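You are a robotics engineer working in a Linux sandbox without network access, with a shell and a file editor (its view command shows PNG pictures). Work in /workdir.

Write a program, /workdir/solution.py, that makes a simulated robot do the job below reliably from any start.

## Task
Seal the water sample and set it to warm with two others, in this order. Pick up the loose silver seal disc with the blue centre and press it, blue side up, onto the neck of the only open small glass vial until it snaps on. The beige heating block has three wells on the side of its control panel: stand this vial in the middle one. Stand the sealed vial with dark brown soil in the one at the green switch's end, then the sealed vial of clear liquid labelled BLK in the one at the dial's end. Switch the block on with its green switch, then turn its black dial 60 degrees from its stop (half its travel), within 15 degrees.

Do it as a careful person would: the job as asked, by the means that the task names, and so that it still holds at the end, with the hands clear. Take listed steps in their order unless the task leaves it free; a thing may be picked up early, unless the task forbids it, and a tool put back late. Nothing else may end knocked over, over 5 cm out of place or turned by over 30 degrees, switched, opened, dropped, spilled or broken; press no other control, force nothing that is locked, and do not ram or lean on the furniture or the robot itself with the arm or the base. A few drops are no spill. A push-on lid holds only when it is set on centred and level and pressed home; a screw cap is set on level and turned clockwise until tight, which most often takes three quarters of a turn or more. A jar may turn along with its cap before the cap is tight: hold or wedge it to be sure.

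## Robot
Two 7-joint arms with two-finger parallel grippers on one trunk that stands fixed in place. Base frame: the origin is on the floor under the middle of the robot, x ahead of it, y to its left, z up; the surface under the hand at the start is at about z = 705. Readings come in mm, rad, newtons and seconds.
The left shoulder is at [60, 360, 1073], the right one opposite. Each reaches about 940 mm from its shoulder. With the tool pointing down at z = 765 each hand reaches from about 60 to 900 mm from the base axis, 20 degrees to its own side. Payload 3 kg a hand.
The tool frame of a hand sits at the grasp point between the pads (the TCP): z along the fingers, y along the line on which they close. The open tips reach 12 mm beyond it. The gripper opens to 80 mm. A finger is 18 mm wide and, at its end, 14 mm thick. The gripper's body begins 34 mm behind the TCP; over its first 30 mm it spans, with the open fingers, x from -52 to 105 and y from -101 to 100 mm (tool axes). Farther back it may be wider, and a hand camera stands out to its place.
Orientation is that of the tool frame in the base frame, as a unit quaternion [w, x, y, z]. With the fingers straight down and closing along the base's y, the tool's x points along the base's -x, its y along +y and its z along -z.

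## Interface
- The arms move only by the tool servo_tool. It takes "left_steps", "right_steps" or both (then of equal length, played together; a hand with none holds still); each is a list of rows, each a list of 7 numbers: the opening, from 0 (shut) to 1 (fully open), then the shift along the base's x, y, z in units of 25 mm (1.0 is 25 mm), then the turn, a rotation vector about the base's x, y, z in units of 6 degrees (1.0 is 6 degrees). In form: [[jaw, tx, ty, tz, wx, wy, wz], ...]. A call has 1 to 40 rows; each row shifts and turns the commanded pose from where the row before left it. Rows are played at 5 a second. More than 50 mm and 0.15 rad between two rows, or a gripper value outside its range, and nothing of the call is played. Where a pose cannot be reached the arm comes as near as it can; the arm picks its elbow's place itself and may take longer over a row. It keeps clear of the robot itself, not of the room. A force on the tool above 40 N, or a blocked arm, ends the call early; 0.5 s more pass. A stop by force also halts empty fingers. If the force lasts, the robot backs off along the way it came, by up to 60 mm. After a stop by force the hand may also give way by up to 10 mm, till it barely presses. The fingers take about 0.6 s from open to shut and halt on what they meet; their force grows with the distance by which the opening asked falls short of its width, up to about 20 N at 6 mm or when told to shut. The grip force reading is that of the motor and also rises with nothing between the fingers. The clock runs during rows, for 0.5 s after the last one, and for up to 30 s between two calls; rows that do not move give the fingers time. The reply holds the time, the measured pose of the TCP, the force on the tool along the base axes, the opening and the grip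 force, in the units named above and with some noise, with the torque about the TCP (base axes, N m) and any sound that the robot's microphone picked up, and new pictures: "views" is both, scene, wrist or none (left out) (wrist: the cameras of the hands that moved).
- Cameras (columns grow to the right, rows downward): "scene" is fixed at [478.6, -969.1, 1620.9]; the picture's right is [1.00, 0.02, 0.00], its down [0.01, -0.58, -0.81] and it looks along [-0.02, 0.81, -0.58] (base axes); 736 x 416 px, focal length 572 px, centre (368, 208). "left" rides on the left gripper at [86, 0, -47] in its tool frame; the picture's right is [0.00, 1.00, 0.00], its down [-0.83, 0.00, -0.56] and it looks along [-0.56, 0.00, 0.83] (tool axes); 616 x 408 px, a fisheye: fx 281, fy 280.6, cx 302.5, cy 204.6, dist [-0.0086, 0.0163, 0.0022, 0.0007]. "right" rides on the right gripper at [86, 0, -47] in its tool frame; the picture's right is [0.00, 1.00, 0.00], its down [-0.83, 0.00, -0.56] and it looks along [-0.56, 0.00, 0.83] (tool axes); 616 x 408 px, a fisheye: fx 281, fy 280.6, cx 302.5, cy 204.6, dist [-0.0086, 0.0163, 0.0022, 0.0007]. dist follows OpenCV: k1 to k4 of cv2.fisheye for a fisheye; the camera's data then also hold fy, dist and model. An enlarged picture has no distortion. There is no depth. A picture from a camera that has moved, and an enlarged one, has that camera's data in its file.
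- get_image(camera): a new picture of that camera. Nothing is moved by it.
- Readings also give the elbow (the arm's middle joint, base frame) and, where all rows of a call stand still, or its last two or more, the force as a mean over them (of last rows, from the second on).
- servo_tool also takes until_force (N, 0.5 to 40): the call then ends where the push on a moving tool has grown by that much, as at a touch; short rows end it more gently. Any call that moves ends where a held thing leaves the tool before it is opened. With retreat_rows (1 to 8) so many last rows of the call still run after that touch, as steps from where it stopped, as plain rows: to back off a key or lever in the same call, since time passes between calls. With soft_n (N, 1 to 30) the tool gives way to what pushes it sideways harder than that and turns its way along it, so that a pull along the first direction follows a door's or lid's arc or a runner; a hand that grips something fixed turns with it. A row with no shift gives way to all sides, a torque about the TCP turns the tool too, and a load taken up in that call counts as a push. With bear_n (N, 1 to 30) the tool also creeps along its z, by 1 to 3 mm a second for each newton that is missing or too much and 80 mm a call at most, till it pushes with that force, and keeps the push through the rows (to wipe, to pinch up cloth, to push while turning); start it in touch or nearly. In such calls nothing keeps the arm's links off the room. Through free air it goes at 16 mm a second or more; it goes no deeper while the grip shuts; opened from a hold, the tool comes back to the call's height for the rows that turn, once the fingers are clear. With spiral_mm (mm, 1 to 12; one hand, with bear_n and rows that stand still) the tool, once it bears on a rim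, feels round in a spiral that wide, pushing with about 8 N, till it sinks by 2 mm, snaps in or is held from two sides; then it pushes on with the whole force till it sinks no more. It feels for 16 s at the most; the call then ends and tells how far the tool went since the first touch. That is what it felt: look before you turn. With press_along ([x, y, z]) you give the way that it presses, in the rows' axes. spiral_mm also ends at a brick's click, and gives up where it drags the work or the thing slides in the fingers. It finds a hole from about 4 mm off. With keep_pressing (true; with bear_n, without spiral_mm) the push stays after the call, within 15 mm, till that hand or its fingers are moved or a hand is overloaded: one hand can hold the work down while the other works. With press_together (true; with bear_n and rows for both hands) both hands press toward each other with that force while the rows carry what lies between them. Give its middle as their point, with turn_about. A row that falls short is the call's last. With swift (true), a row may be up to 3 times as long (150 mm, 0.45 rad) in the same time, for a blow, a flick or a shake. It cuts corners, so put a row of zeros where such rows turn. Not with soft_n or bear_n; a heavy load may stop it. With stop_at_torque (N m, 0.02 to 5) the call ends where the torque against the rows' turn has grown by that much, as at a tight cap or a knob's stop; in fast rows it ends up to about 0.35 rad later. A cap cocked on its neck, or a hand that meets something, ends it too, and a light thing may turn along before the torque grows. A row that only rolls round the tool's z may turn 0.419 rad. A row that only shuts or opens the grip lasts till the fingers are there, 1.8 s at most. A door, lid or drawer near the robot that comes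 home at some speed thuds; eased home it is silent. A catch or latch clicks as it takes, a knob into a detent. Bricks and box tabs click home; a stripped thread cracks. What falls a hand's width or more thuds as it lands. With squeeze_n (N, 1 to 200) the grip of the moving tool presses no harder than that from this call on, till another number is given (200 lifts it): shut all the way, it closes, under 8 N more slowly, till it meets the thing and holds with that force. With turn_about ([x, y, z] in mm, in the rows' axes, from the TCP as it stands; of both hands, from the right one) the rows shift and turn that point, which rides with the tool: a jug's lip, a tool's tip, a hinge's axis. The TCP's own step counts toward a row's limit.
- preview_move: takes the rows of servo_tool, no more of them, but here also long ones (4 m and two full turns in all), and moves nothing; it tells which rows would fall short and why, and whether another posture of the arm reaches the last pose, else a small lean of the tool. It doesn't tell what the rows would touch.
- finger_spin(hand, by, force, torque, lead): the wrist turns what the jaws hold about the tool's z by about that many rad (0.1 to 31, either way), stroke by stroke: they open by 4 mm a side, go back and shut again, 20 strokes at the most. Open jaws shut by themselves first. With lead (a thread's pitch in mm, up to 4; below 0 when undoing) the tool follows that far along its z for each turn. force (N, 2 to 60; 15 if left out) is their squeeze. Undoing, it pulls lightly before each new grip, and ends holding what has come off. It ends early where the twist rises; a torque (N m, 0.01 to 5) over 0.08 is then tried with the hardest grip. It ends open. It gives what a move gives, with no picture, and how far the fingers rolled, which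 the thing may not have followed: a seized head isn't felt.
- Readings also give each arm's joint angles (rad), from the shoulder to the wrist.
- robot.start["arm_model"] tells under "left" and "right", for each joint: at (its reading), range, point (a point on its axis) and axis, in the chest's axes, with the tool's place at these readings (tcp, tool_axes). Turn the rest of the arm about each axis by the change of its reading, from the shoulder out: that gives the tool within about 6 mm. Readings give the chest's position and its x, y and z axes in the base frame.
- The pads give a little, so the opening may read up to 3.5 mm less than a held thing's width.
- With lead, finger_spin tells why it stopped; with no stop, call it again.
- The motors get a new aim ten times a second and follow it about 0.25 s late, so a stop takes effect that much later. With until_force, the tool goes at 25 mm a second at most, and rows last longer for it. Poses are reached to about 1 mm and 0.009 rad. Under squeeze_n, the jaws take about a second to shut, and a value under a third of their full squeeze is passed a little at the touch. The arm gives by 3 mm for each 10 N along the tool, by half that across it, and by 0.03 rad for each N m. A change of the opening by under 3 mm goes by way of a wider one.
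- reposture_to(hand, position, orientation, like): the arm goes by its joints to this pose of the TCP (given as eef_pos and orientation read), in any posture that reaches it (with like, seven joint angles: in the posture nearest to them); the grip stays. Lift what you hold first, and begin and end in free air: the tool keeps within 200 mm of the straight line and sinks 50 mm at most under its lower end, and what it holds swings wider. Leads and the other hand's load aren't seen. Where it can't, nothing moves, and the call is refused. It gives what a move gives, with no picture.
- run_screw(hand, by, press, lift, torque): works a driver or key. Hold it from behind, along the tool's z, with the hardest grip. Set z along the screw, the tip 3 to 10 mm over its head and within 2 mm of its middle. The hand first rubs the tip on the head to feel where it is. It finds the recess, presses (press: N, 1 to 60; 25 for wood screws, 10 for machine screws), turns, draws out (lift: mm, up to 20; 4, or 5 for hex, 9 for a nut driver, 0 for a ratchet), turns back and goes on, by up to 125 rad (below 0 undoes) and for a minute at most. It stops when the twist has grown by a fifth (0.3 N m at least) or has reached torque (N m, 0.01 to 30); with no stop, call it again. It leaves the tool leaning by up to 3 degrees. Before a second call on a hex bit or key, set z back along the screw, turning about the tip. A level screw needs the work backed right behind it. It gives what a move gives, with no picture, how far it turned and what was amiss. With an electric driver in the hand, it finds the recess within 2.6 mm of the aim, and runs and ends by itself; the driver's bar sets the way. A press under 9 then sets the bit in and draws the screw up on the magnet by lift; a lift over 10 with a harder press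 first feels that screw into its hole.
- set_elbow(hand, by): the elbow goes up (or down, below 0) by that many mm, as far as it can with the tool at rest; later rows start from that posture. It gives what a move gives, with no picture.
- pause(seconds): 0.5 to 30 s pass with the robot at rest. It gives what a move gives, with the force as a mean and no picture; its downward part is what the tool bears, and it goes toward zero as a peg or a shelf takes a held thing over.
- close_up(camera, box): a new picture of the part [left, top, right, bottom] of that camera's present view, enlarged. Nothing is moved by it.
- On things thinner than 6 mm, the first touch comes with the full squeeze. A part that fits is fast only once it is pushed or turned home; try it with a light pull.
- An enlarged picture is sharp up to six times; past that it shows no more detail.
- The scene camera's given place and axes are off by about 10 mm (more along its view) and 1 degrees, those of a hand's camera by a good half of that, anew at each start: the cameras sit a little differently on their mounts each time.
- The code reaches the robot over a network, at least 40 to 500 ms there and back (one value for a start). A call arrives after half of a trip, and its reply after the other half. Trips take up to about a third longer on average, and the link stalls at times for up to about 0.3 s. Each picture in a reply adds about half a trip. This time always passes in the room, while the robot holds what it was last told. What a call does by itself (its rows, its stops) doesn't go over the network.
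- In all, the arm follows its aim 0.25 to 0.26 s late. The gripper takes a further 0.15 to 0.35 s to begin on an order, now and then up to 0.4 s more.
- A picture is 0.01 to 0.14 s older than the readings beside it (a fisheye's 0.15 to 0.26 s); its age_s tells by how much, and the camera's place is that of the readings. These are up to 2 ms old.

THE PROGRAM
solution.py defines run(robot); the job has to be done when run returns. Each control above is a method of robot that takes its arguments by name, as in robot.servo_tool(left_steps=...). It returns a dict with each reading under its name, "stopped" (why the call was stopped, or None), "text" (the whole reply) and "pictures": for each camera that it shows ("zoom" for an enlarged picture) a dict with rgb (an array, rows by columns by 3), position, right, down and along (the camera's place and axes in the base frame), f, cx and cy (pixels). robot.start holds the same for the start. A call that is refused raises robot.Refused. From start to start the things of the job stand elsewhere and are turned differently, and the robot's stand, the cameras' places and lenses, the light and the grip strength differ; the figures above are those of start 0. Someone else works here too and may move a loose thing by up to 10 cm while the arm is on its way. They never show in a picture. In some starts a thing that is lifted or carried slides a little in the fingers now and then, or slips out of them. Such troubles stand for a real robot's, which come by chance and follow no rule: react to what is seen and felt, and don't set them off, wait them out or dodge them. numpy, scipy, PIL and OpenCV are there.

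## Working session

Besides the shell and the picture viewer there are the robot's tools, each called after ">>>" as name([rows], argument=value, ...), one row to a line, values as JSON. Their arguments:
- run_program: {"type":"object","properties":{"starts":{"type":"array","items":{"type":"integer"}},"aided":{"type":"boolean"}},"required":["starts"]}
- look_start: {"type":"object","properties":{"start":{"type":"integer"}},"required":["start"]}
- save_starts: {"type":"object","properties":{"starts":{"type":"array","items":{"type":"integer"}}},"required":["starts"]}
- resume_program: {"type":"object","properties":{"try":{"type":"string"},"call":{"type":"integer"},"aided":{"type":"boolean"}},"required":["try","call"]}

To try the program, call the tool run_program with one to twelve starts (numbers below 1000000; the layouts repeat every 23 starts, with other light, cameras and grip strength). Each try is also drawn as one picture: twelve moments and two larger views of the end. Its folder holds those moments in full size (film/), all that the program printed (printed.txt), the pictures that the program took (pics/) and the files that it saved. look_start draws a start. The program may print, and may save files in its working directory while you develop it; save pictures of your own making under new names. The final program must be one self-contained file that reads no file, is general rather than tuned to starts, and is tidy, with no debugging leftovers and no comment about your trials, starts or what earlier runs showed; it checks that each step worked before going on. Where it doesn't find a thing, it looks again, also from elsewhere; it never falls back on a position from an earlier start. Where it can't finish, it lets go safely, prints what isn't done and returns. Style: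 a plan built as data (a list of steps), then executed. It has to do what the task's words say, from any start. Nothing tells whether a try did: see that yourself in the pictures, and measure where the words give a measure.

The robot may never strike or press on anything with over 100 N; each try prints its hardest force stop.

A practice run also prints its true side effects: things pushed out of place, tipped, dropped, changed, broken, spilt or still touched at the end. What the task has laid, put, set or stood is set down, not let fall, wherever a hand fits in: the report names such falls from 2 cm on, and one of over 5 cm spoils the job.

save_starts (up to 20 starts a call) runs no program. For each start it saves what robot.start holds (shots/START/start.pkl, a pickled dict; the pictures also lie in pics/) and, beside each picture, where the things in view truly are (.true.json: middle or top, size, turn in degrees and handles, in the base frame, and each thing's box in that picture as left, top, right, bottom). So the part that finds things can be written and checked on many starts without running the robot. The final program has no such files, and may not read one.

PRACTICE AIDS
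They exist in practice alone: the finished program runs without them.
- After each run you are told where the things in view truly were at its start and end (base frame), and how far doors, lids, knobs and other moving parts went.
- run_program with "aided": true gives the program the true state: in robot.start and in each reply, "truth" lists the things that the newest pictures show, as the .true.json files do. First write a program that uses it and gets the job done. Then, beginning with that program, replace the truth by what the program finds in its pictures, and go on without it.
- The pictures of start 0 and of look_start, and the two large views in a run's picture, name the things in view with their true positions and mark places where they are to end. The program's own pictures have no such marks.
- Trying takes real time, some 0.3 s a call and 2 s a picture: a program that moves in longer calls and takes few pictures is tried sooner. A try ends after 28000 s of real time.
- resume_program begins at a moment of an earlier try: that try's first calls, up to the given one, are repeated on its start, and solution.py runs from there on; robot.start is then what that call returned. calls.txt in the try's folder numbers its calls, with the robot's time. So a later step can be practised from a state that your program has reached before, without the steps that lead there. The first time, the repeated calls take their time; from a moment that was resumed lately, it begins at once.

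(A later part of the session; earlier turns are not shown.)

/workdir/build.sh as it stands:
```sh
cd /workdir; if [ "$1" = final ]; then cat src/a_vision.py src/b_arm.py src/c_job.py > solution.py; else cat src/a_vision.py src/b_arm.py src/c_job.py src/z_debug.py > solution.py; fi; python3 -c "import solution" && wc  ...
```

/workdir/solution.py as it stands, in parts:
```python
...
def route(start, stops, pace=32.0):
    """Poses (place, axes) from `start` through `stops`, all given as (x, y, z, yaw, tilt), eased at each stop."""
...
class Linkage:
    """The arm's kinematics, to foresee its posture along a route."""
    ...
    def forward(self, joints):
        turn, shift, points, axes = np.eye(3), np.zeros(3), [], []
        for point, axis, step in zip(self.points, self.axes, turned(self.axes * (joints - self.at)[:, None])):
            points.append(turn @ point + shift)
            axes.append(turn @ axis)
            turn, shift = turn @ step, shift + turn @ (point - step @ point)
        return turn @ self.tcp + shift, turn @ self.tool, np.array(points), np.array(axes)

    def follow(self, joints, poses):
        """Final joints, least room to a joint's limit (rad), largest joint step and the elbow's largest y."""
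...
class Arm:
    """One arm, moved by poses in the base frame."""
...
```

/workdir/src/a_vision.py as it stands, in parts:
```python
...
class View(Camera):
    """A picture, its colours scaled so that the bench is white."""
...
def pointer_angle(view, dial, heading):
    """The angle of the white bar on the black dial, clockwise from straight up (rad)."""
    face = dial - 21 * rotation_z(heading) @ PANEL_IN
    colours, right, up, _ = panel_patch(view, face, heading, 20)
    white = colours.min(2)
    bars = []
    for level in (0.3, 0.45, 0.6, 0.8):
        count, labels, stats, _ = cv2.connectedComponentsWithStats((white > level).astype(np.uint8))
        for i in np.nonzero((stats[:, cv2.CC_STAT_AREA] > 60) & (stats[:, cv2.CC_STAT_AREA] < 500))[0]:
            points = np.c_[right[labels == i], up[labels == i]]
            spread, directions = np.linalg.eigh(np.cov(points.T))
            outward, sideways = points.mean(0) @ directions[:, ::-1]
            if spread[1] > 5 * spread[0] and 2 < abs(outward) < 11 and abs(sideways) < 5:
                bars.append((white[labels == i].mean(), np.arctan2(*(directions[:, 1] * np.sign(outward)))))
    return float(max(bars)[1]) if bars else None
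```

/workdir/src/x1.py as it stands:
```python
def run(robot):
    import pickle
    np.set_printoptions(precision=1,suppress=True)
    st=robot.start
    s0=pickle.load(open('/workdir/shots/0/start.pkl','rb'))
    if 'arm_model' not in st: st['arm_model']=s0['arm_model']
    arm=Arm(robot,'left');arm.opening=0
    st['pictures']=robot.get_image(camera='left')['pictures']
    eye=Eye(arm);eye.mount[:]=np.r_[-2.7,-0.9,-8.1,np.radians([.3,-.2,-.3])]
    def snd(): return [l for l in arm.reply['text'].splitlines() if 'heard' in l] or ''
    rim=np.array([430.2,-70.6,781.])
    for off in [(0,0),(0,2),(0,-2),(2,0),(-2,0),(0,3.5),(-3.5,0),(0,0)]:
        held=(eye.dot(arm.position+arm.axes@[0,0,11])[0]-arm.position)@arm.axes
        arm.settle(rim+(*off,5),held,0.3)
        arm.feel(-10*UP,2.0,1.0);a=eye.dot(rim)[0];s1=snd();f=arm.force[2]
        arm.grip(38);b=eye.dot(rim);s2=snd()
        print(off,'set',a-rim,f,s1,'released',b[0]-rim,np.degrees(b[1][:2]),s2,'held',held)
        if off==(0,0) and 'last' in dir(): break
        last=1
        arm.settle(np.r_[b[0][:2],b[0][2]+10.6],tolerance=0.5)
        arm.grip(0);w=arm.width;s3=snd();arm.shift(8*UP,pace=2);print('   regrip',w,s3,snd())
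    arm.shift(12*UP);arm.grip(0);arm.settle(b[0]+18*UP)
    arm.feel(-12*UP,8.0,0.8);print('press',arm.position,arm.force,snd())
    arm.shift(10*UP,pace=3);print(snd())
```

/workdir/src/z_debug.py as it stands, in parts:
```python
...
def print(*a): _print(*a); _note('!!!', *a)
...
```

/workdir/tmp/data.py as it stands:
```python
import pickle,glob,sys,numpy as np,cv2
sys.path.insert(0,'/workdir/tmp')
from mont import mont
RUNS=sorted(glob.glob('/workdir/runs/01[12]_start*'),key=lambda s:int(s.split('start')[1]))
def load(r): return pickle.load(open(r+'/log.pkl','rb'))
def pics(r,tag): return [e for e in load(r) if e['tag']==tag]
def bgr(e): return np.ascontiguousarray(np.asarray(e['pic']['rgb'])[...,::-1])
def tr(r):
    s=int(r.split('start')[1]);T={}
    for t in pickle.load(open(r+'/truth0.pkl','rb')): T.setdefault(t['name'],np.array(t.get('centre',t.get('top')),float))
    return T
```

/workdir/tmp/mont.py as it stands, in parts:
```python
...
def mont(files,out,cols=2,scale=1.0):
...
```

```bash
cd /workdir && grep -o '"name": "crimp cap"[^}]*' shots/*/pics/*.true.json | head -2 | cut -d: -f2- ; sed -i 's/    rim=np.array(\[430.2,-70.6,781.\])/    rim=np.array([430.2,-70.6,781.]);arm.play([],rest=4,squeeze_n=4);print(arm.width)/; s/arm.grip(38);b=eye.dot(rim)/arm.grip(28);b=eye.dot(rim)/; s/(0,3.5),(-3.5,0),(0,0)/(0,-3),(0,3),(0,0)/' src/x1.py; cat src/a_vision.py src/b_arm.py src/x1.py > solution.py
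```

```text
"name": "crimp cap", "centre": [430.0, 100.0, 782.0], "size": [22.0, 21.0, 3.0], "yaw": -90.0, "tilt": 0, "foot_top_z": [780.0, 783.0], "box": [161, 108, 177, 124]
"name": "crimp cap", "centre": [430.0, 100.0, 782.0], "size": [22.0, 21.0, 3.0], "yaw": -90.0, "tilt": 0, "foot_top_z": [780.0, 783.0], "box": [517, 10, 540, 35]
```

>>> resume_program(try="014_start25", call=55)

```text
start 25: the program ran to its end; ended at 219 s after 131 calls; force stops 0; side effects: none; picture: runs/024_start25/film.png
truly, at the start (base frame, mm): uncrimped water vial middle [430.0, -70.0, 742.0], turned -90.0 degrees; middle front block well top [831.0, 110.0, 791.0], turned -90.0 degrees; uncrimped soil vial middle [430.0, 100.0, 742.0], turned -90.0 degrees; left front block well top [831.0, 152.0, 791.0], turned -90.0 degrees; blank headspace vial middle [419.0, 254.0, 743.0], turned 141.0 degrees; right front block well top [831.0, 68.0, 791.0], turned -90.0 degrees; heating block switch middle [744.0, 182.0, 747.0], turned to -7.0 degrees (shut -7.0, open 7.0); block temperature dial middle [742.0, 50.0, 752.0], turned to 0.0 degrees (shut 0.0, open 120.0); crimper lever middle [861.0, -178.0, 1029.0], turned to -0.0 degrees (shut 0.0, open 60.0); crimper jaw middle [810.0, -150.0, 838.0], slid to -0.0 (shut 0.0, open 27.0); dispenser plunger middle [870.0, -380.0, 1007.0], slid to -0.0 (shut 0.0, open 28.0); solvent beaker middle [580.0, -230.0, 741.0], turned -90.0 degrees; yellow tube cap middle [584.0, 274.0, 803.0], turned -84.0 degrees; headspace vial middle [618.0, -62.0, 747.0], turned -107.0 degrees; headspace vial middle [618.0, -26.0, 747.0], turned -94.0 degrees; blue-capped sample tube middle [584.0, 338.0, 759.0], turned -108.0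 degrees
truly, at the end (base frame, mm): uncrimped water vial middle [432.0, -71.0, 742.0], turned -90.0 degrees; middle front block well top [831.0, 110.0, 791.0], turned -90.0 degrees; uncrimped soil vial middle [430.0, 100.0, 742.0], turned -90.0 degrees; left front block well top [831.0, 152.0, 791.0], turned -90.0 degrees; blank headspace vial middle [419.0, 254.0, 743.0], turned 141.0 degrees; right front block well top [831.0, 68.0, 791.0], turned -90.0 degrees; heating block switch middle [744.0, 182.0, 747.0], turned to -7.0 degrees (shut -7.0, open 7.0); block temperature dial middle [742.0, 50.0, 752.0], turned to 0.0 degrees (shut 0.0, open 120.0); crimp cap middle [432.0, -71.0, 782.0], turned -98.0 degrees; crimp cap middle [430.0, 100.0, 782.0], turned -90.0 degrees; crimped oil vial middle [582.0, 10.0, 747.0], turned -104.0 degrees; headspace vial middle [618.0, -62.0, 747.0], turned -107.0 degrees; headspace vial middle [618.0, -26.0, 747.0], turned -94.0 degrees; headspace rack middle [600.0, 10.0, 722.0], turned -90.0 degrees; solvent beaker middle [580.0, -230.0, 741.0], turned -90.0 degrees; headspace vial middle [618.0, 46.0, 747.0], turned -68.0 degrees
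truly, parts that move: heating block switch turns from -7 (shut) to 7 (open) degrees: -7 at the start, -7 to -7 on the way, -7 at the end; block temperature dial turns from 0 (shut) to 120 (open) degrees: 0 at the start, 0 to 0 on the way, 0 at the end; crimper lever turns from 0 (shut) to 60 (open) degrees: -0 at the start, -0 to -0 on the way, -0 at the end; crimper jaw slides from 0 (shut) to 27 (open) mm: -0 at the start, -0 to -0 on the way, -0 at the end; dispenser plunger slides from 0 (shut) to 28 (open) mm: -0 at the start, -0 to -0 on the way, -0 at the end
20.2
(0, 0) set [-0.4 -0.3  2. ] 0.7  released [-0.4 -0.5  1.8] [-1.1 -0.1]  held [ 0.3  1.2 10.7]
   regrip 20.1  
(0, 2) set [0.1 0.9 1.8] -0.5  released [-0.7 -0.5  1.4] [-0.7 -0. ]  held [-1.   1.  10.4]
   regrip 20.2  
(0, -2) set [ 0.4 -1.6  1.6] 0.3  released [ 0.5 -1.6  1.6] [-0.4 -0.2]  held [-0.2  1.4 10.1]
   regrip 20.2  
(2, 0) set [2.7 0.2 2. ] 1.2  released [2.6 0.3 1.9] [-1.2 -0.2]  held [-0.4  1.1 10.7]
   regrip 20.3  
(-2, 0) set [-1.5 -0.2  1.8] 1.1  released [-1.9 -0.1  0.3] [-0.4  0. ]  held [-2.   1.3 10.4]
   regrip 19.7  
(0, -3) set [ 0.7 -3.   1.9] 0.7  released [ 1.1 -2.   1.7] [-0.7  0. ]  held [ 0.   1.6 10.4]
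   regrip 20.0  
(0, 3) set [0.8 2.9 0.4] 0.4  released [ 1.3 -0.9  0.8] [ 0.3 -2.9]  held [-0.4  1.3 10.9]
   regrip 20.1  
(0, 0) set [-0.6  0.1  1.9] 1.0  released [ 0.7 -1.3  1.7] [-0.7  0. ]  held [-0.4  1.  11.1]
press [431.  -72.5 795.5] [0.1 0.5 1. ] ['heard: snap']
```

```bash
cd /workdir && echo "== 23 dial"; grep "dial\|pointer" runs/014_start23/trace.txt | grep -v "close_up\|settle" | sed 's/stopped in row.*asked/STOP/' | cut -c1-110; echo "== 24"; grep "!!!\|gauge (" runs/014_start24/trace.txt | cut -c1-100; grep -c . runs/014_start24/trace.txt; grep "travel<stand_vial\|travel<seal\|travel<find_block" runs/014_start24/trace.txt | cut -d' ' -f1-3 | tr '\n' ';'; echo; python3 - <<'E'
import pickle,numpy as np
for s in (25,28,29,31,33):
    L=pickle.load(open(f'runs/014_start{s}/log.pkl','rb'))
    k=0
    for i,e in enumerate(L):
        r=e['reply']
        if r.get('stopped') and 'blocked' in r['stopped'] and k<3:
            k+=1
            print(s,e['n'],e['chain'][:3],r['left_eef_pos'],'elbow',r['left_elbow'],r['left_joint angles'],r['stopped'][30:75])
E
```

```text
== 23 dial
172 travel<face_panel<read_dial t221 [705.8  50.7 808.2] F [-0.3 -0.8 -0.3] w 38.0 el 250 
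    = pointer_angle -87.0
174 shift<set_dial t223 [705.2  50.3 808.6] F [ 0.6 -0.4  0.3] w 38.0 el 246 
177 shift<feel<set_dial t227 [736.1  51.4 757.1] F [ 0.4  0.1 -0.3] w 38.0 el 247 
178 grip<set_dial t229 [736.1  50.4 757.1] F [ 1.2  0.2 -0.5] w 21.1 el 246 
179 shift<set_dial t231 [736.1  50.1 757.1] F [-0.9 -1.1  0.7] w 21.1 el 242 
180 grip<set_dial t233 [736.1  50.4 757. ] F [ 0.1  0.2 -1. ] w 38.4 el 242 
181 shift<set_dial t235 [735.   50.1 756.7] F [-1.   0.  -0.3] w 38.4 el 243 
182 grip<set_dial t237 [734.9  49.9 756.7] F [ 0.5 -0.6 -0.3] w 21.1 el 243 
183 shift<set_dial t239 [735.1  50.2 756.7] F [-3.1 -1.4  0.6] w 21.1 el 245  heard: click
184 grip<set_dial t240 [736.3  50.3 756.5] F [ 0.7  0.2 -0.1] w 38.4 el 244 
185 shift<set_dial t242 [736.3  50.8 756.3] F [0.8 0.5 0. ] w 38.4 el 243 
186 grip<set_dial t244 [736.2  50.2 756.4] F [-0.2 -0.7  0.5] w 21.2 el 246 
187 shift<set_dial t248 [736.1  50.1 756.4] F [-0.9 -1.5 -3.1] w 21.2 el 242 
188 grip<set_dial t250 [735.9  50.2 757.3] F [0.6 0.9 0.5] w 38.4 el 242 
189 shift<set_dial t251 [717.   50.4 775. ] F [ 0.9 -0.4  0. ] w 38.4 el 243 
190 shift<set_dial t252 [716.4  50.4 773. ] F [-0.4  0.3 -0.2] w 38.4 el 247 
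191 travel<face_panel<read_dial t255 [705.1  50.5 812.2] F [ 0.5  0.8 -0.6] w 38.4 el 251 
    = pointer_angle 28.1
193 shift<set_dial t256 [705.7  50.  810.6] F [ 0.1 -0.1  0. ] w 38.4 el 247 
196 shift<feel<set_dial t261 [736.1  50.1 757.2] F [0.7 0.1 0. ] w 38.4 el 242 
197 grip<set_dial t262 [736.3  50.2 757.7] F [-0.2 -0.4 -0.4] w 21.0 el 242 
198 shift<set_dial t264 [736.3  50.6 757.8] F [-0.9 -1.1  0.1] w 21.0 el 246  heard: click
199 grip<set_dial t266 [736.3  50.6 757.8] F [-1.3  0.2  0.3] w 38.2 el 246 
200 shift<set_dial t267 [716.1  49.5 773.3] F [-0.2  0.7  0.9] w 38.2 el 238 
201 shift<set_dial t269 [715.7  49.8 773.8] F [ 0.   0.7 -0.1] w 38.2 el 239 
202 travel<face_panel<read_dial t271 [706.6  49.  811.2] F [-0.6  0.6 -0.5] w 38.2 el 249 
    = pointer_angle -2.2
== 24
    = gauge ([-0.97, 1.18, 10.97], [-0.0, 0.1, -57.3])
    = gauge ([-0.91, 1.07, 10.79], [-0.0, 0.0, -57.3])
    = gauge ([8.28, 1.09, -11.34], [36.7, 1.2, -44.0])
    = gauge ([8.85, 1.29, -11.2], [37.0, 1.1, -43.8])
    = gauge ([9.03, 1.31, -11.02], [37.2, 1.0, -43.6])
    = gauge ([9.47, 1.41, -11.09], [36.8, 0.9, -43.9])
    = gauge ([9.11, 1.11, -11.22], [36.9, 0.9, -43.8])
    = gauge ([9.76, 1.02, -11.12], [37.2, 0.9, -43.6])
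    = gauge ([9.65, 0.96, -10.25], [36.4, -0.0, -44.2])
    = gauge ([9.87, 0.99, -10.7], [36.8, -0.1, -44.0])
    = gauge ([9.74, 0.81, -10.76], [37.2, 0.2, -43.6])
255
17 travel<find_block t38;56 travel<seal t98;82 travel<stand_vial t138;85 travel<stand_vial t143;100 travel<stand_vial t165;117 travel<stand_vial t196;120 travel<stand_vial t202;131 travel<stand_vial t220;150 travel<stand_vial t252;153 travel<stand_vial t257;165 travel<stand_vial t278;
25 126 ['travel', 'views_from', 'find'] [421.7, 55.6, 948.7] elbow [203.9, 388.2, 1359.8] [-0.768, 0.405, 1.56, 2.354, -0.726, 1.033, -0.585] the arm was blocked (forearm on something out
28 120 ['travel', 'views_from', 'find'] [478.9, 57.0, 991.5] elbow [218.7, 361.3, 1356.5] [-0.504, 0.347, 1.145, 2.047, -0.129, 1.222, 0.724] the arm was blocked; the commanded pose is no
29 114 ['travel', 'stand_vial'] [772.5, 99.9, 910.4] elbow [322.5, 323.9, 1264.7] [0.054, 0.702, 0.264, 1.684, -1.248, 0.204, -1.927] the arm was blocked (forearm on something out
29 118 ['travel', 'stand_vial'] [771.7, 100.5, 910.4] elbow [322.0, 321.3, 1263.0] [0.056, 0.7, 0.255, 1.688, -1.253, 0.187, -1.941] the arm was blocked (forearm on something out
29 122 ['travel', 'stand_vial'] [771.8, 102.0, 909.3] elbow [321.8, 323.5, 1263.8] [0.058, 0.698, 0.253, 1.689, -1.23, 0.195, -1.948] the arm was blocked (forearm on something out
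31 123 ['travel', 'views_from', 'find'] [434.3, 71.1, 944.2] elbow [203.2, 384.5, 1364.8] [-0.787, 0.37, 1.524, 2.356, -0.681, 1.004, -0.616] the arm was blocked (forearm on something out
33 113 ['travel', 'views_from', 'find'] [474.4, 128.1, 990.0] elbow [173.5, 358.8, 1380.5] [-0.826, 0.169, 1.314, 2.194, -0.01, 1.19, 0.517] the arm was blocked (forearm on something out
```

View /workdir/shots/6/pics/000_scene.png

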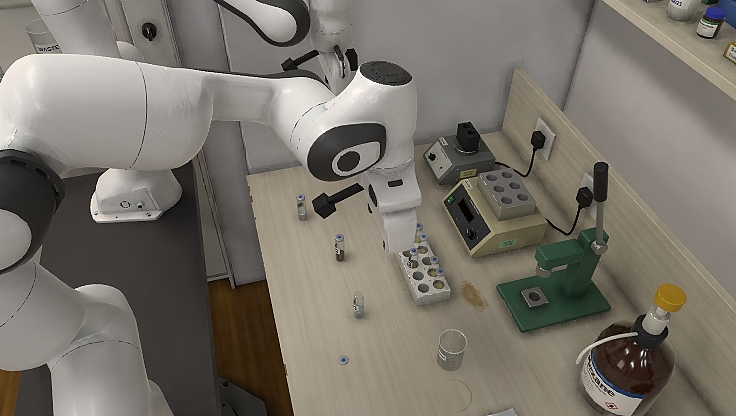

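```bash
cd /workdir && sh build.sh && cat > tmp/k1.py <<'E'
import sys,pickle,numpy as np,glob
sys.path.insert(0,'/workdir')
import solution as S
np.set_printoptions(precision=2,suppress=True,linewidth=170)
st=pickle.load(open('/workdir/shots/0/start.pkl','rb'))
K=S.Linkage(st,'left');print(K.at,K.range.T,K.points.round(),K.axes,K.tcp,sep='\n')
import json
for s in range(23):
    T={}
    for f in glob.glob(f'/workdir/shots/{s}/pics/*.true.json'):
        for t in json.load(open(f))['things']: T[t['name']]=t.get('centre',t.get('top'))
    q=pickle.load(open(f'/workdir/shots/{s}/start.pkl','rb'))
    print(s,[int(v) for v in T['middle front block well'][:2]],[int(v) for v in T['blank headspace vial'][:2]],[int(v) for v in q['left_eef_pos']],end=' | ')
print()
from scipy.spatial.transform import Rotation as R
errs=[]
for r in ['014_start23','014_start29','014_start25']:
    L=[e for e in pickle.load(open('/workdir/runs/'+r+'/log.pkl','rb')) if 'left_eef_pos' in e['reply']]
    for a,b in zip(L,L[1:]):
        if b['chain'][0]=='travel' and not b['reply']['stopped'] and 'park' not in b['chain'][1]:
            A=S.Arm.__new__(S.Arm);A.hand='left';A.reply=a['reply'];p0=A.pose;j0=A.joints;A.reply=b['reply'];p1=A.pose
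            j=K.follow(j0,S.route(p0,[p1]))[0]
            errs.append((np.abs(j-A.joints).max(),np.abs(j0-A.joints).max(),K.forward(j)[2][3,1]-K.forward(A.joints)[2][3,1]))
errs=np.array(errs);print(len(errs),np.percentile(np.abs(errs),[50,80,95,100],axis=0))
E
python3 tmp/k1.py
```

```text
1177 solution.py
[ 0.09 -0.56  0.09  2.56  0.05  1.14  0.14]
[[-2.86 -1.73 -2.86  0.1  -2.86 -0.58 -3.65]
 [ 2.86  1.73  2.86  3.04  2.86  3.12  2.08]]
[[  60.  360. 1073.]
 [  60.  360. 1073.]
 [-108.  375. 1340.]
 [ -39.  361. 1384.]
 [ 339.  303. 1298.]
 [ 339.  303. 1298.]
 [ 427.  290. 1191.]]
[[ 0.    0.   -1.  ]
 [ 0.09  1.    0.  ]
 [ 0.53 -0.05 -0.85]
 [ 0.16  0.99  0.05]
 [-0.9   0.13  0.42]
 [ 0.14  0.99  0.  ]
 [ 0.   -0.    1.  ]]
[ 426.56  290.31 1090.9 ]
0 [831, 110] [463, 262] [426, 290, 1091] | 1 [831, 110] [530, 158] [459, 244, 1062] | 2 [831, 110] [419, 254] [522, 258, 1012] | 3 [781, 160] [425, 277] [454, 297, 1025] | 4 [881, 60] [430, 168] [494, 244, 1116] | 5 [881, 60] [496, 277] [583, 316, 1088] | Traceback (most recent call last):
  File "/workdir/tmp/k1.py", line 13, in <module>
    print(s,[int(v) for v in T['middle front block well'][:2]],[int(v) for v in T['blank headspace vial'][:2]],[int(v) for v in q['left_eef_pos']],end=' | ')
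                             ~^^^^^^^^^^^^^^^^^^^^^^^^^^^
KeyError: 'middle front block well'
```

```bash
cd /workdir && sed -i "s/T\['middle front block well'\]/T.get('middle front block well',[0,0])/; s/T\['blank headspace vial'\]/T.get('blank headspace vial',[0,0])/" tmp/k1.py && python3 tmp/k1.py | tail -6
```

```text
[ 426.56  290.31 1090.9 ]
0 [831, 110] [463, 262] [426, 290, 1091] | 1 [831, 110] [530, 158] [459, 244, 1062] | 2 [831, 110] [419, 254] [522, 258, 1012] | 3 [781, 160] [425, 277] [454, 297, 1025] | 4 [881, 60] [430, 168] [494, 244, 1116] | 5 [881, 60] [496, 277] [583, 316, 1088] | 6 [0, 0] [420, 209] [522, 243, 1057] | 7 [831, 110] [321, 149] [600, 309, 1078] | 8 [831, 110] [336, 184] [440, 265, 1074] | 9 [831, 60] [394, 85] [611, 236, 1112] | 10 [831, 60] [328, 158] [508, 236, 1089] | 11 [831, 110] [498, 173] [530, 313, 1078] | 12 [881, 60] [444, 264] [592, 288, 1068] | 13 [881, 110] [463, 274] [506, 242, 1015] | 14 [831, 110] [310, 242] [466, 257, 1044] | 15 [881, 60] [478, 265] [639, 245, 1113] | 16 [831, 110] [427, 156] [495, 303, 1114] | 17 [881, 60] [450, 224] [468, 217, 1037] | 18 [881, 110] [553, 189] [449, 277, 1098] | 19 [831, 110] [366, 242] [475, 330, 1081] | 20 [781, 160] [430, 212] [463, 301, 1043] | 21 [831, 110] [334, 159] [596, 336, 1029] | 22 [781, 160] [474, 245] [506, 348, 1076] | 
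135 [[0.01 0.49 0.35]
 [0.01 0.77 0.83]
 [0.03 1.15 2.08]
 [0.06 2.26 4.07]]
```

```bash
cd /workdir && cat > tmp/k2.py <<'E'
import sys,pickle,numpy as np,glob
sys.path.insert(0,'/workdir')
import solution as S
np.set_printoptions(precision=0,suppress=True,linewidth=170)
st=pickle.load(open('/workdir/shots/0/start.pkl','rb'))
K=S.Linkage(st,'left')
W={25:460,28:410,29:410,31:460,33:410,23:460,24:460,26:510}
def parts(j):
    t,T,P,A=K.forward(np.array(j))
    return np.array([P[3]+60*A[3],P[3]-60*A[3],P[4]+384*A[4],P[4]+250*A[4],P[5]+70*A[5],P[5]-70*A[5],P[5]+70*A[5]+130*A[4],P[5]-70*A[5]+130*A[4]])
for s in W:
    L=[e for e in pickle.load(open(f'/workdir/runs/014_start{s}/log.pkl','rb')) if 'left_eef_pos' in e['reply']]
    k=0;best=(-1e9,)
    for e in L:
        r=e['reply'];p=parts(r['left_joint angles'])
        if r.get('stopped') and 'blocked' in r['stopped']:
            if k%4==0: print(s,e['n'],'HIT',p[:,1]-W[s],p[p[:,1].argmax()])
            k+=1
        else:
            q=p[p[:,0]>150];m=q[:,1].max()-W[s]
            if m>best[0]: best=(m,e['n'],p[:,1]-W[s],q[q[:,1].argmax()])
    print(s,'   free',*best[1:])
E
python3 tmp/k2.py
```

```text
25 126 HIT [ -33. -111.  -98. -191. -346. -385. -256. -294.] [ 247.  427. 1340.]
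25    free 127 [ -33. -111.  -98. -191. -346. -385. -256. -294.] [ 247.  427. 1340.]
28 120 HIT [  -2.  -95.  -59. -142. -244. -349. -164. -269.] [ 252.  408. 1340.]
28    free 121 [  -2.  -95.  -59. -142. -243. -348. -163. -268.] [ 251.  408. 1341.]
29 114 HIT [ -29. -143.  -92. -131. -188. -221. -150. -183.] [ 339.  381. 1253.]
29 141 HIT [ 107.    5.   34.  -26. -110. -169.  -51. -110.] [  14.  517. 1362.]
29 145 HIT [ 113.   11.   41.  -21. -109. -163.  -50. -103.] [  19.  523. 1360.]
29    free 138 [ -32. -145.  -84. -129. -171. -256. -127. -212.] [ 375.  378. 1176.]
31 123 HIT [ -33. -116.  -99. -187. -327. -376. -242. -291.] [ 239.  427. 1345.]
31    free 124 [ -33. -116.  -99. -187. -327. -376. -242. -291.] [ 239.  427. 1345.]
33 113 HIT [   3. -102.  -64. -125. -178. -300. -119. -241.] [ 196.  413. 1371.]
33    free 114 [   3. -102.  -64. -125. -177. -299. -118. -240.] [ 196.  413. 1371.]
23    free 105 [ -43. -156.  -91. -132. -174. -242. -135. -203.] [ 358.  417. 1207.]
24    free 120 [ -42. -155.  -89. -132. -177. -245. -136. -204.] [ 359.  418. 1205.]
26    free 108 [ -81. -196. -142. -182. -263. -249. -224. -210.] [ 271.  429. 1320.]
```

```bash
cd /workdir && grep -B1 "pointer" runs/014_start2[34]/trace.txt runs/013_start4/trace.txt | cut -c1-90 | grep -v "^--"; python3 - <<'E'
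import pickle,sys,numpy as np
sys.path.insert(0,'tmp');from mont import mont
ims=[]
for r in ['014_start23','014_start24','013_start4']:
    for e in pickle.load(open(f'runs/{r}/log.pkl','rb')):
        if e['call']=='close_up' and 'read_dial' in e['chain']: ims.append(np.ascontiguousarray(np.asarray(e['pic']['rgb'])[...,::-1]))
mont(ims,'tmp/a.png',4,0.45)
E
```

```text
runs/014_start23/trace.txt-173 close_up zoom<read_dial<set_dial
runs/014_start23/trace.txt:    = pointer_angle -87.0
runs/014_start23/trace.txt-192 close_up zoom<read_dial<set_dial
runs/014_start23/trace.txt:    = pointer_angle 28.1
runs/014_start23/trace.txt-203 close_up zoom<read_dial<set_dial
runs/014_start23/trace.txt:    = pointer_angle -2.2
runs/014_start24/trace.txt-175 close_up zoom<read_dial<set_dial
runs/014_start24/trace.txt:    = pointer_angle -60.2
runs/014_start24/trace.txt-196 close_up zoom<read_dial<set_dial
runs/014_start24/trace.txt:    = pointer_angle -0.1
runs/013_start4/trace.txt-217 close_up zoom<read_dial<set_dial
runs/013_start4/trace.txt:    = pointer_angle -59.9
runs/013_start4/trace.txt-232 close_up zoom<read_dial<set_dial
runs/013_start4/trace.txt:    = pointer_angle -0.1
```

View /workdir/tmp/a.png

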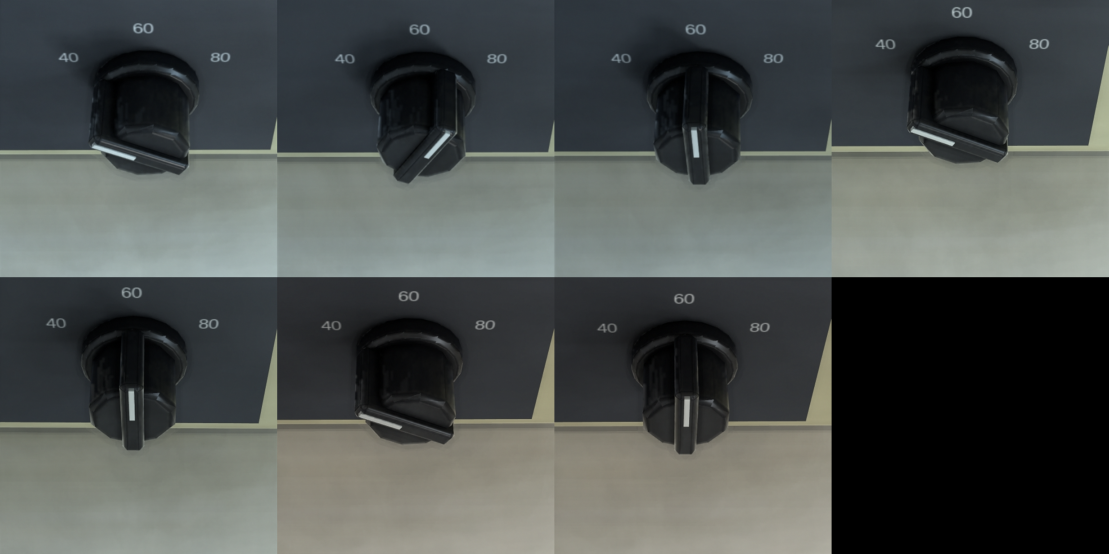

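```bash
cd /workdir && cat > tmp/d5.py <<'E'
import sys,pickle,numpy as np,cv2,re
sys.path.insert(0,'/workdir');sys.path.insert(0,'/workdir/tmp')
import solution as S
from data import *
def ctx(r):
    t=open(f'/workdir/runs/{r}/trace.txt').read()
    m=re.search(r'calibrate \([\d.]+, array\(\[(.*?)\]\), array\(\[(.*?)\]\)',t);mount=np.r_[eval(m[1]),np.radians(eval(m[2]))]
    m=re.search(r'refine_wells (.*)',t);mouth,h=eval(m[1])
    L=pickle.load(open(f'/workdir/runs/{r}/log.pkl','rb'))
    white=np.median([S.View(e['pic'],mount).white for e in L[:16] if e['call']=='get_image'],0)
    return L,mount,white,np.array(mouth),np.radians(h)
if __name__=='__main__':
  for r in ['014_start23','014_start24','013_start4']:
    L,mount,white,mouth,h=ctx(r)
    print(r,[np.degrees(S.pointer_angle(S.View(e['pic'],mount,white),mouth+S.DIAL,h) or 9).round(1) for e in L if e['call']=='close_up' and 'read_dial' in e['chain']])
  M=pickle.load(open('/workdir/tmp/M.pkl','rb'))
  for r in RUNS:
    m=M[r];B=tr(r)['middle front block well']+[0,0,36]
    print(np.degrees(S.pointer_angle(S.View(pics(r,'dial')[0]['pic'],m,S.View(pics(r,'survey')[0]['pic'],m).white),B+S.DIAL,0) or 9).round(1),end=' ')
E
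python3 - <<'E'
p='src/a_vision.py';s=open(p).read()
a=s.index("            if spread[1] > 5 * spread[0] and 2 <")
s=s[:a]+'''            near, far = (cv2.dilate((labels == i).astype(np.uint8), np.ones((size, size))) for size in (5, 9))
            contrast = white[labels == i].mean() / np.percentile(white[far > near], 75)
            if spread[1] > 5 * spread[0] and 2 < abs(outward) < 11 and abs(sideways) < 5 and contrast > 1.8:
                bars.append((contrast, np.arctan2(*(directions[:, 1] * np.sign(outward)))))
    print([(round(float(c),1),round(np.degrees(a))) for c,a in bars])
    return float(max(bars)[1]) if bars else None
'''
open(p,'w').write(s.replace("contrast > 1.8","contrast > 0"))
E
sh build.sh final; python3 tmp/d5.py
```

```text
1130 solution.py
[(3.0, -60)]
[(3.8, 27), (4.0, 27), (3.8, 28)]
[(3.1, -1), (3.7, -1), (4.0, 0), (4.0, 0)]
014_start23 [np.float64(-59.9), np.float64(27.1), np.float64(515.7)]
[(3.0, -60), (3.2, -59), (3.5, -60)]
[(3.4, 0), (4.1, 0), (4.1, 0), (4.1, 0)]
014_start24 [np.float64(-60.1), np.float64(515.7)]
[(3.3, -60)]
[(3.0, 0), (3.5, 0), (3.7, 0)]
013_start4 [np.float64(-60.0), np.float64(0.2)]
[(2.2, -59), (1.3, -60), (2.4, -60), (2.6, -60)]
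-60.1 [(2.3, -59), (2.5, -59), (2.7, -60), (2.9, -60)]
-59.9 [(2.3, -59), (2.5, -60), (2.6, -60)]
-59.9 [(2.3, -59), (2.4, -60), (2.6, -60), (2.9, -60)]
-59.8 [(2.5, -60), (1.4, -60), (2.6, -60), (2.8, -60)]
-60.1 [(2.2, -59), (2.3, -59), (2.5, -60)]
-59.7 [(2.8, -66), (2.6, -60), (2.7, -60), (3.0, -60)]
-59.9 [(2.5, -59), (2.7, -60), (2.9, -60)]
-60.0 
```

```bash
cd /workdir && cat > tmp/d6.py <<'E'
from d5 import *
L,mount,white,mouth,h=ctx('014_start23')
e=[e for e in L if e['n']==173][0]
for k in (0.7,0.8,0.9,0.95,1.05,1.1,1.2,1.4): S.pointer_angle(S.View(e['pic'],mount,white*k),mouth+S.DIAL,h)
E
cd tmp; python3 d6.py; cd ..; sed -i '/^    print(\[(round/d; s/contrast > 0:/contrast > 2:/' src/a_vision.py
```

```text
[]
[]
[(1.6, -87)]
[(1.7, -87)]
[(3.2, -60)]
[(1.6, -87), (3.2, -60)]
[(1.6, -87), (3.4, -60)]
[(3.2, -60), (3.5, -60)]
```

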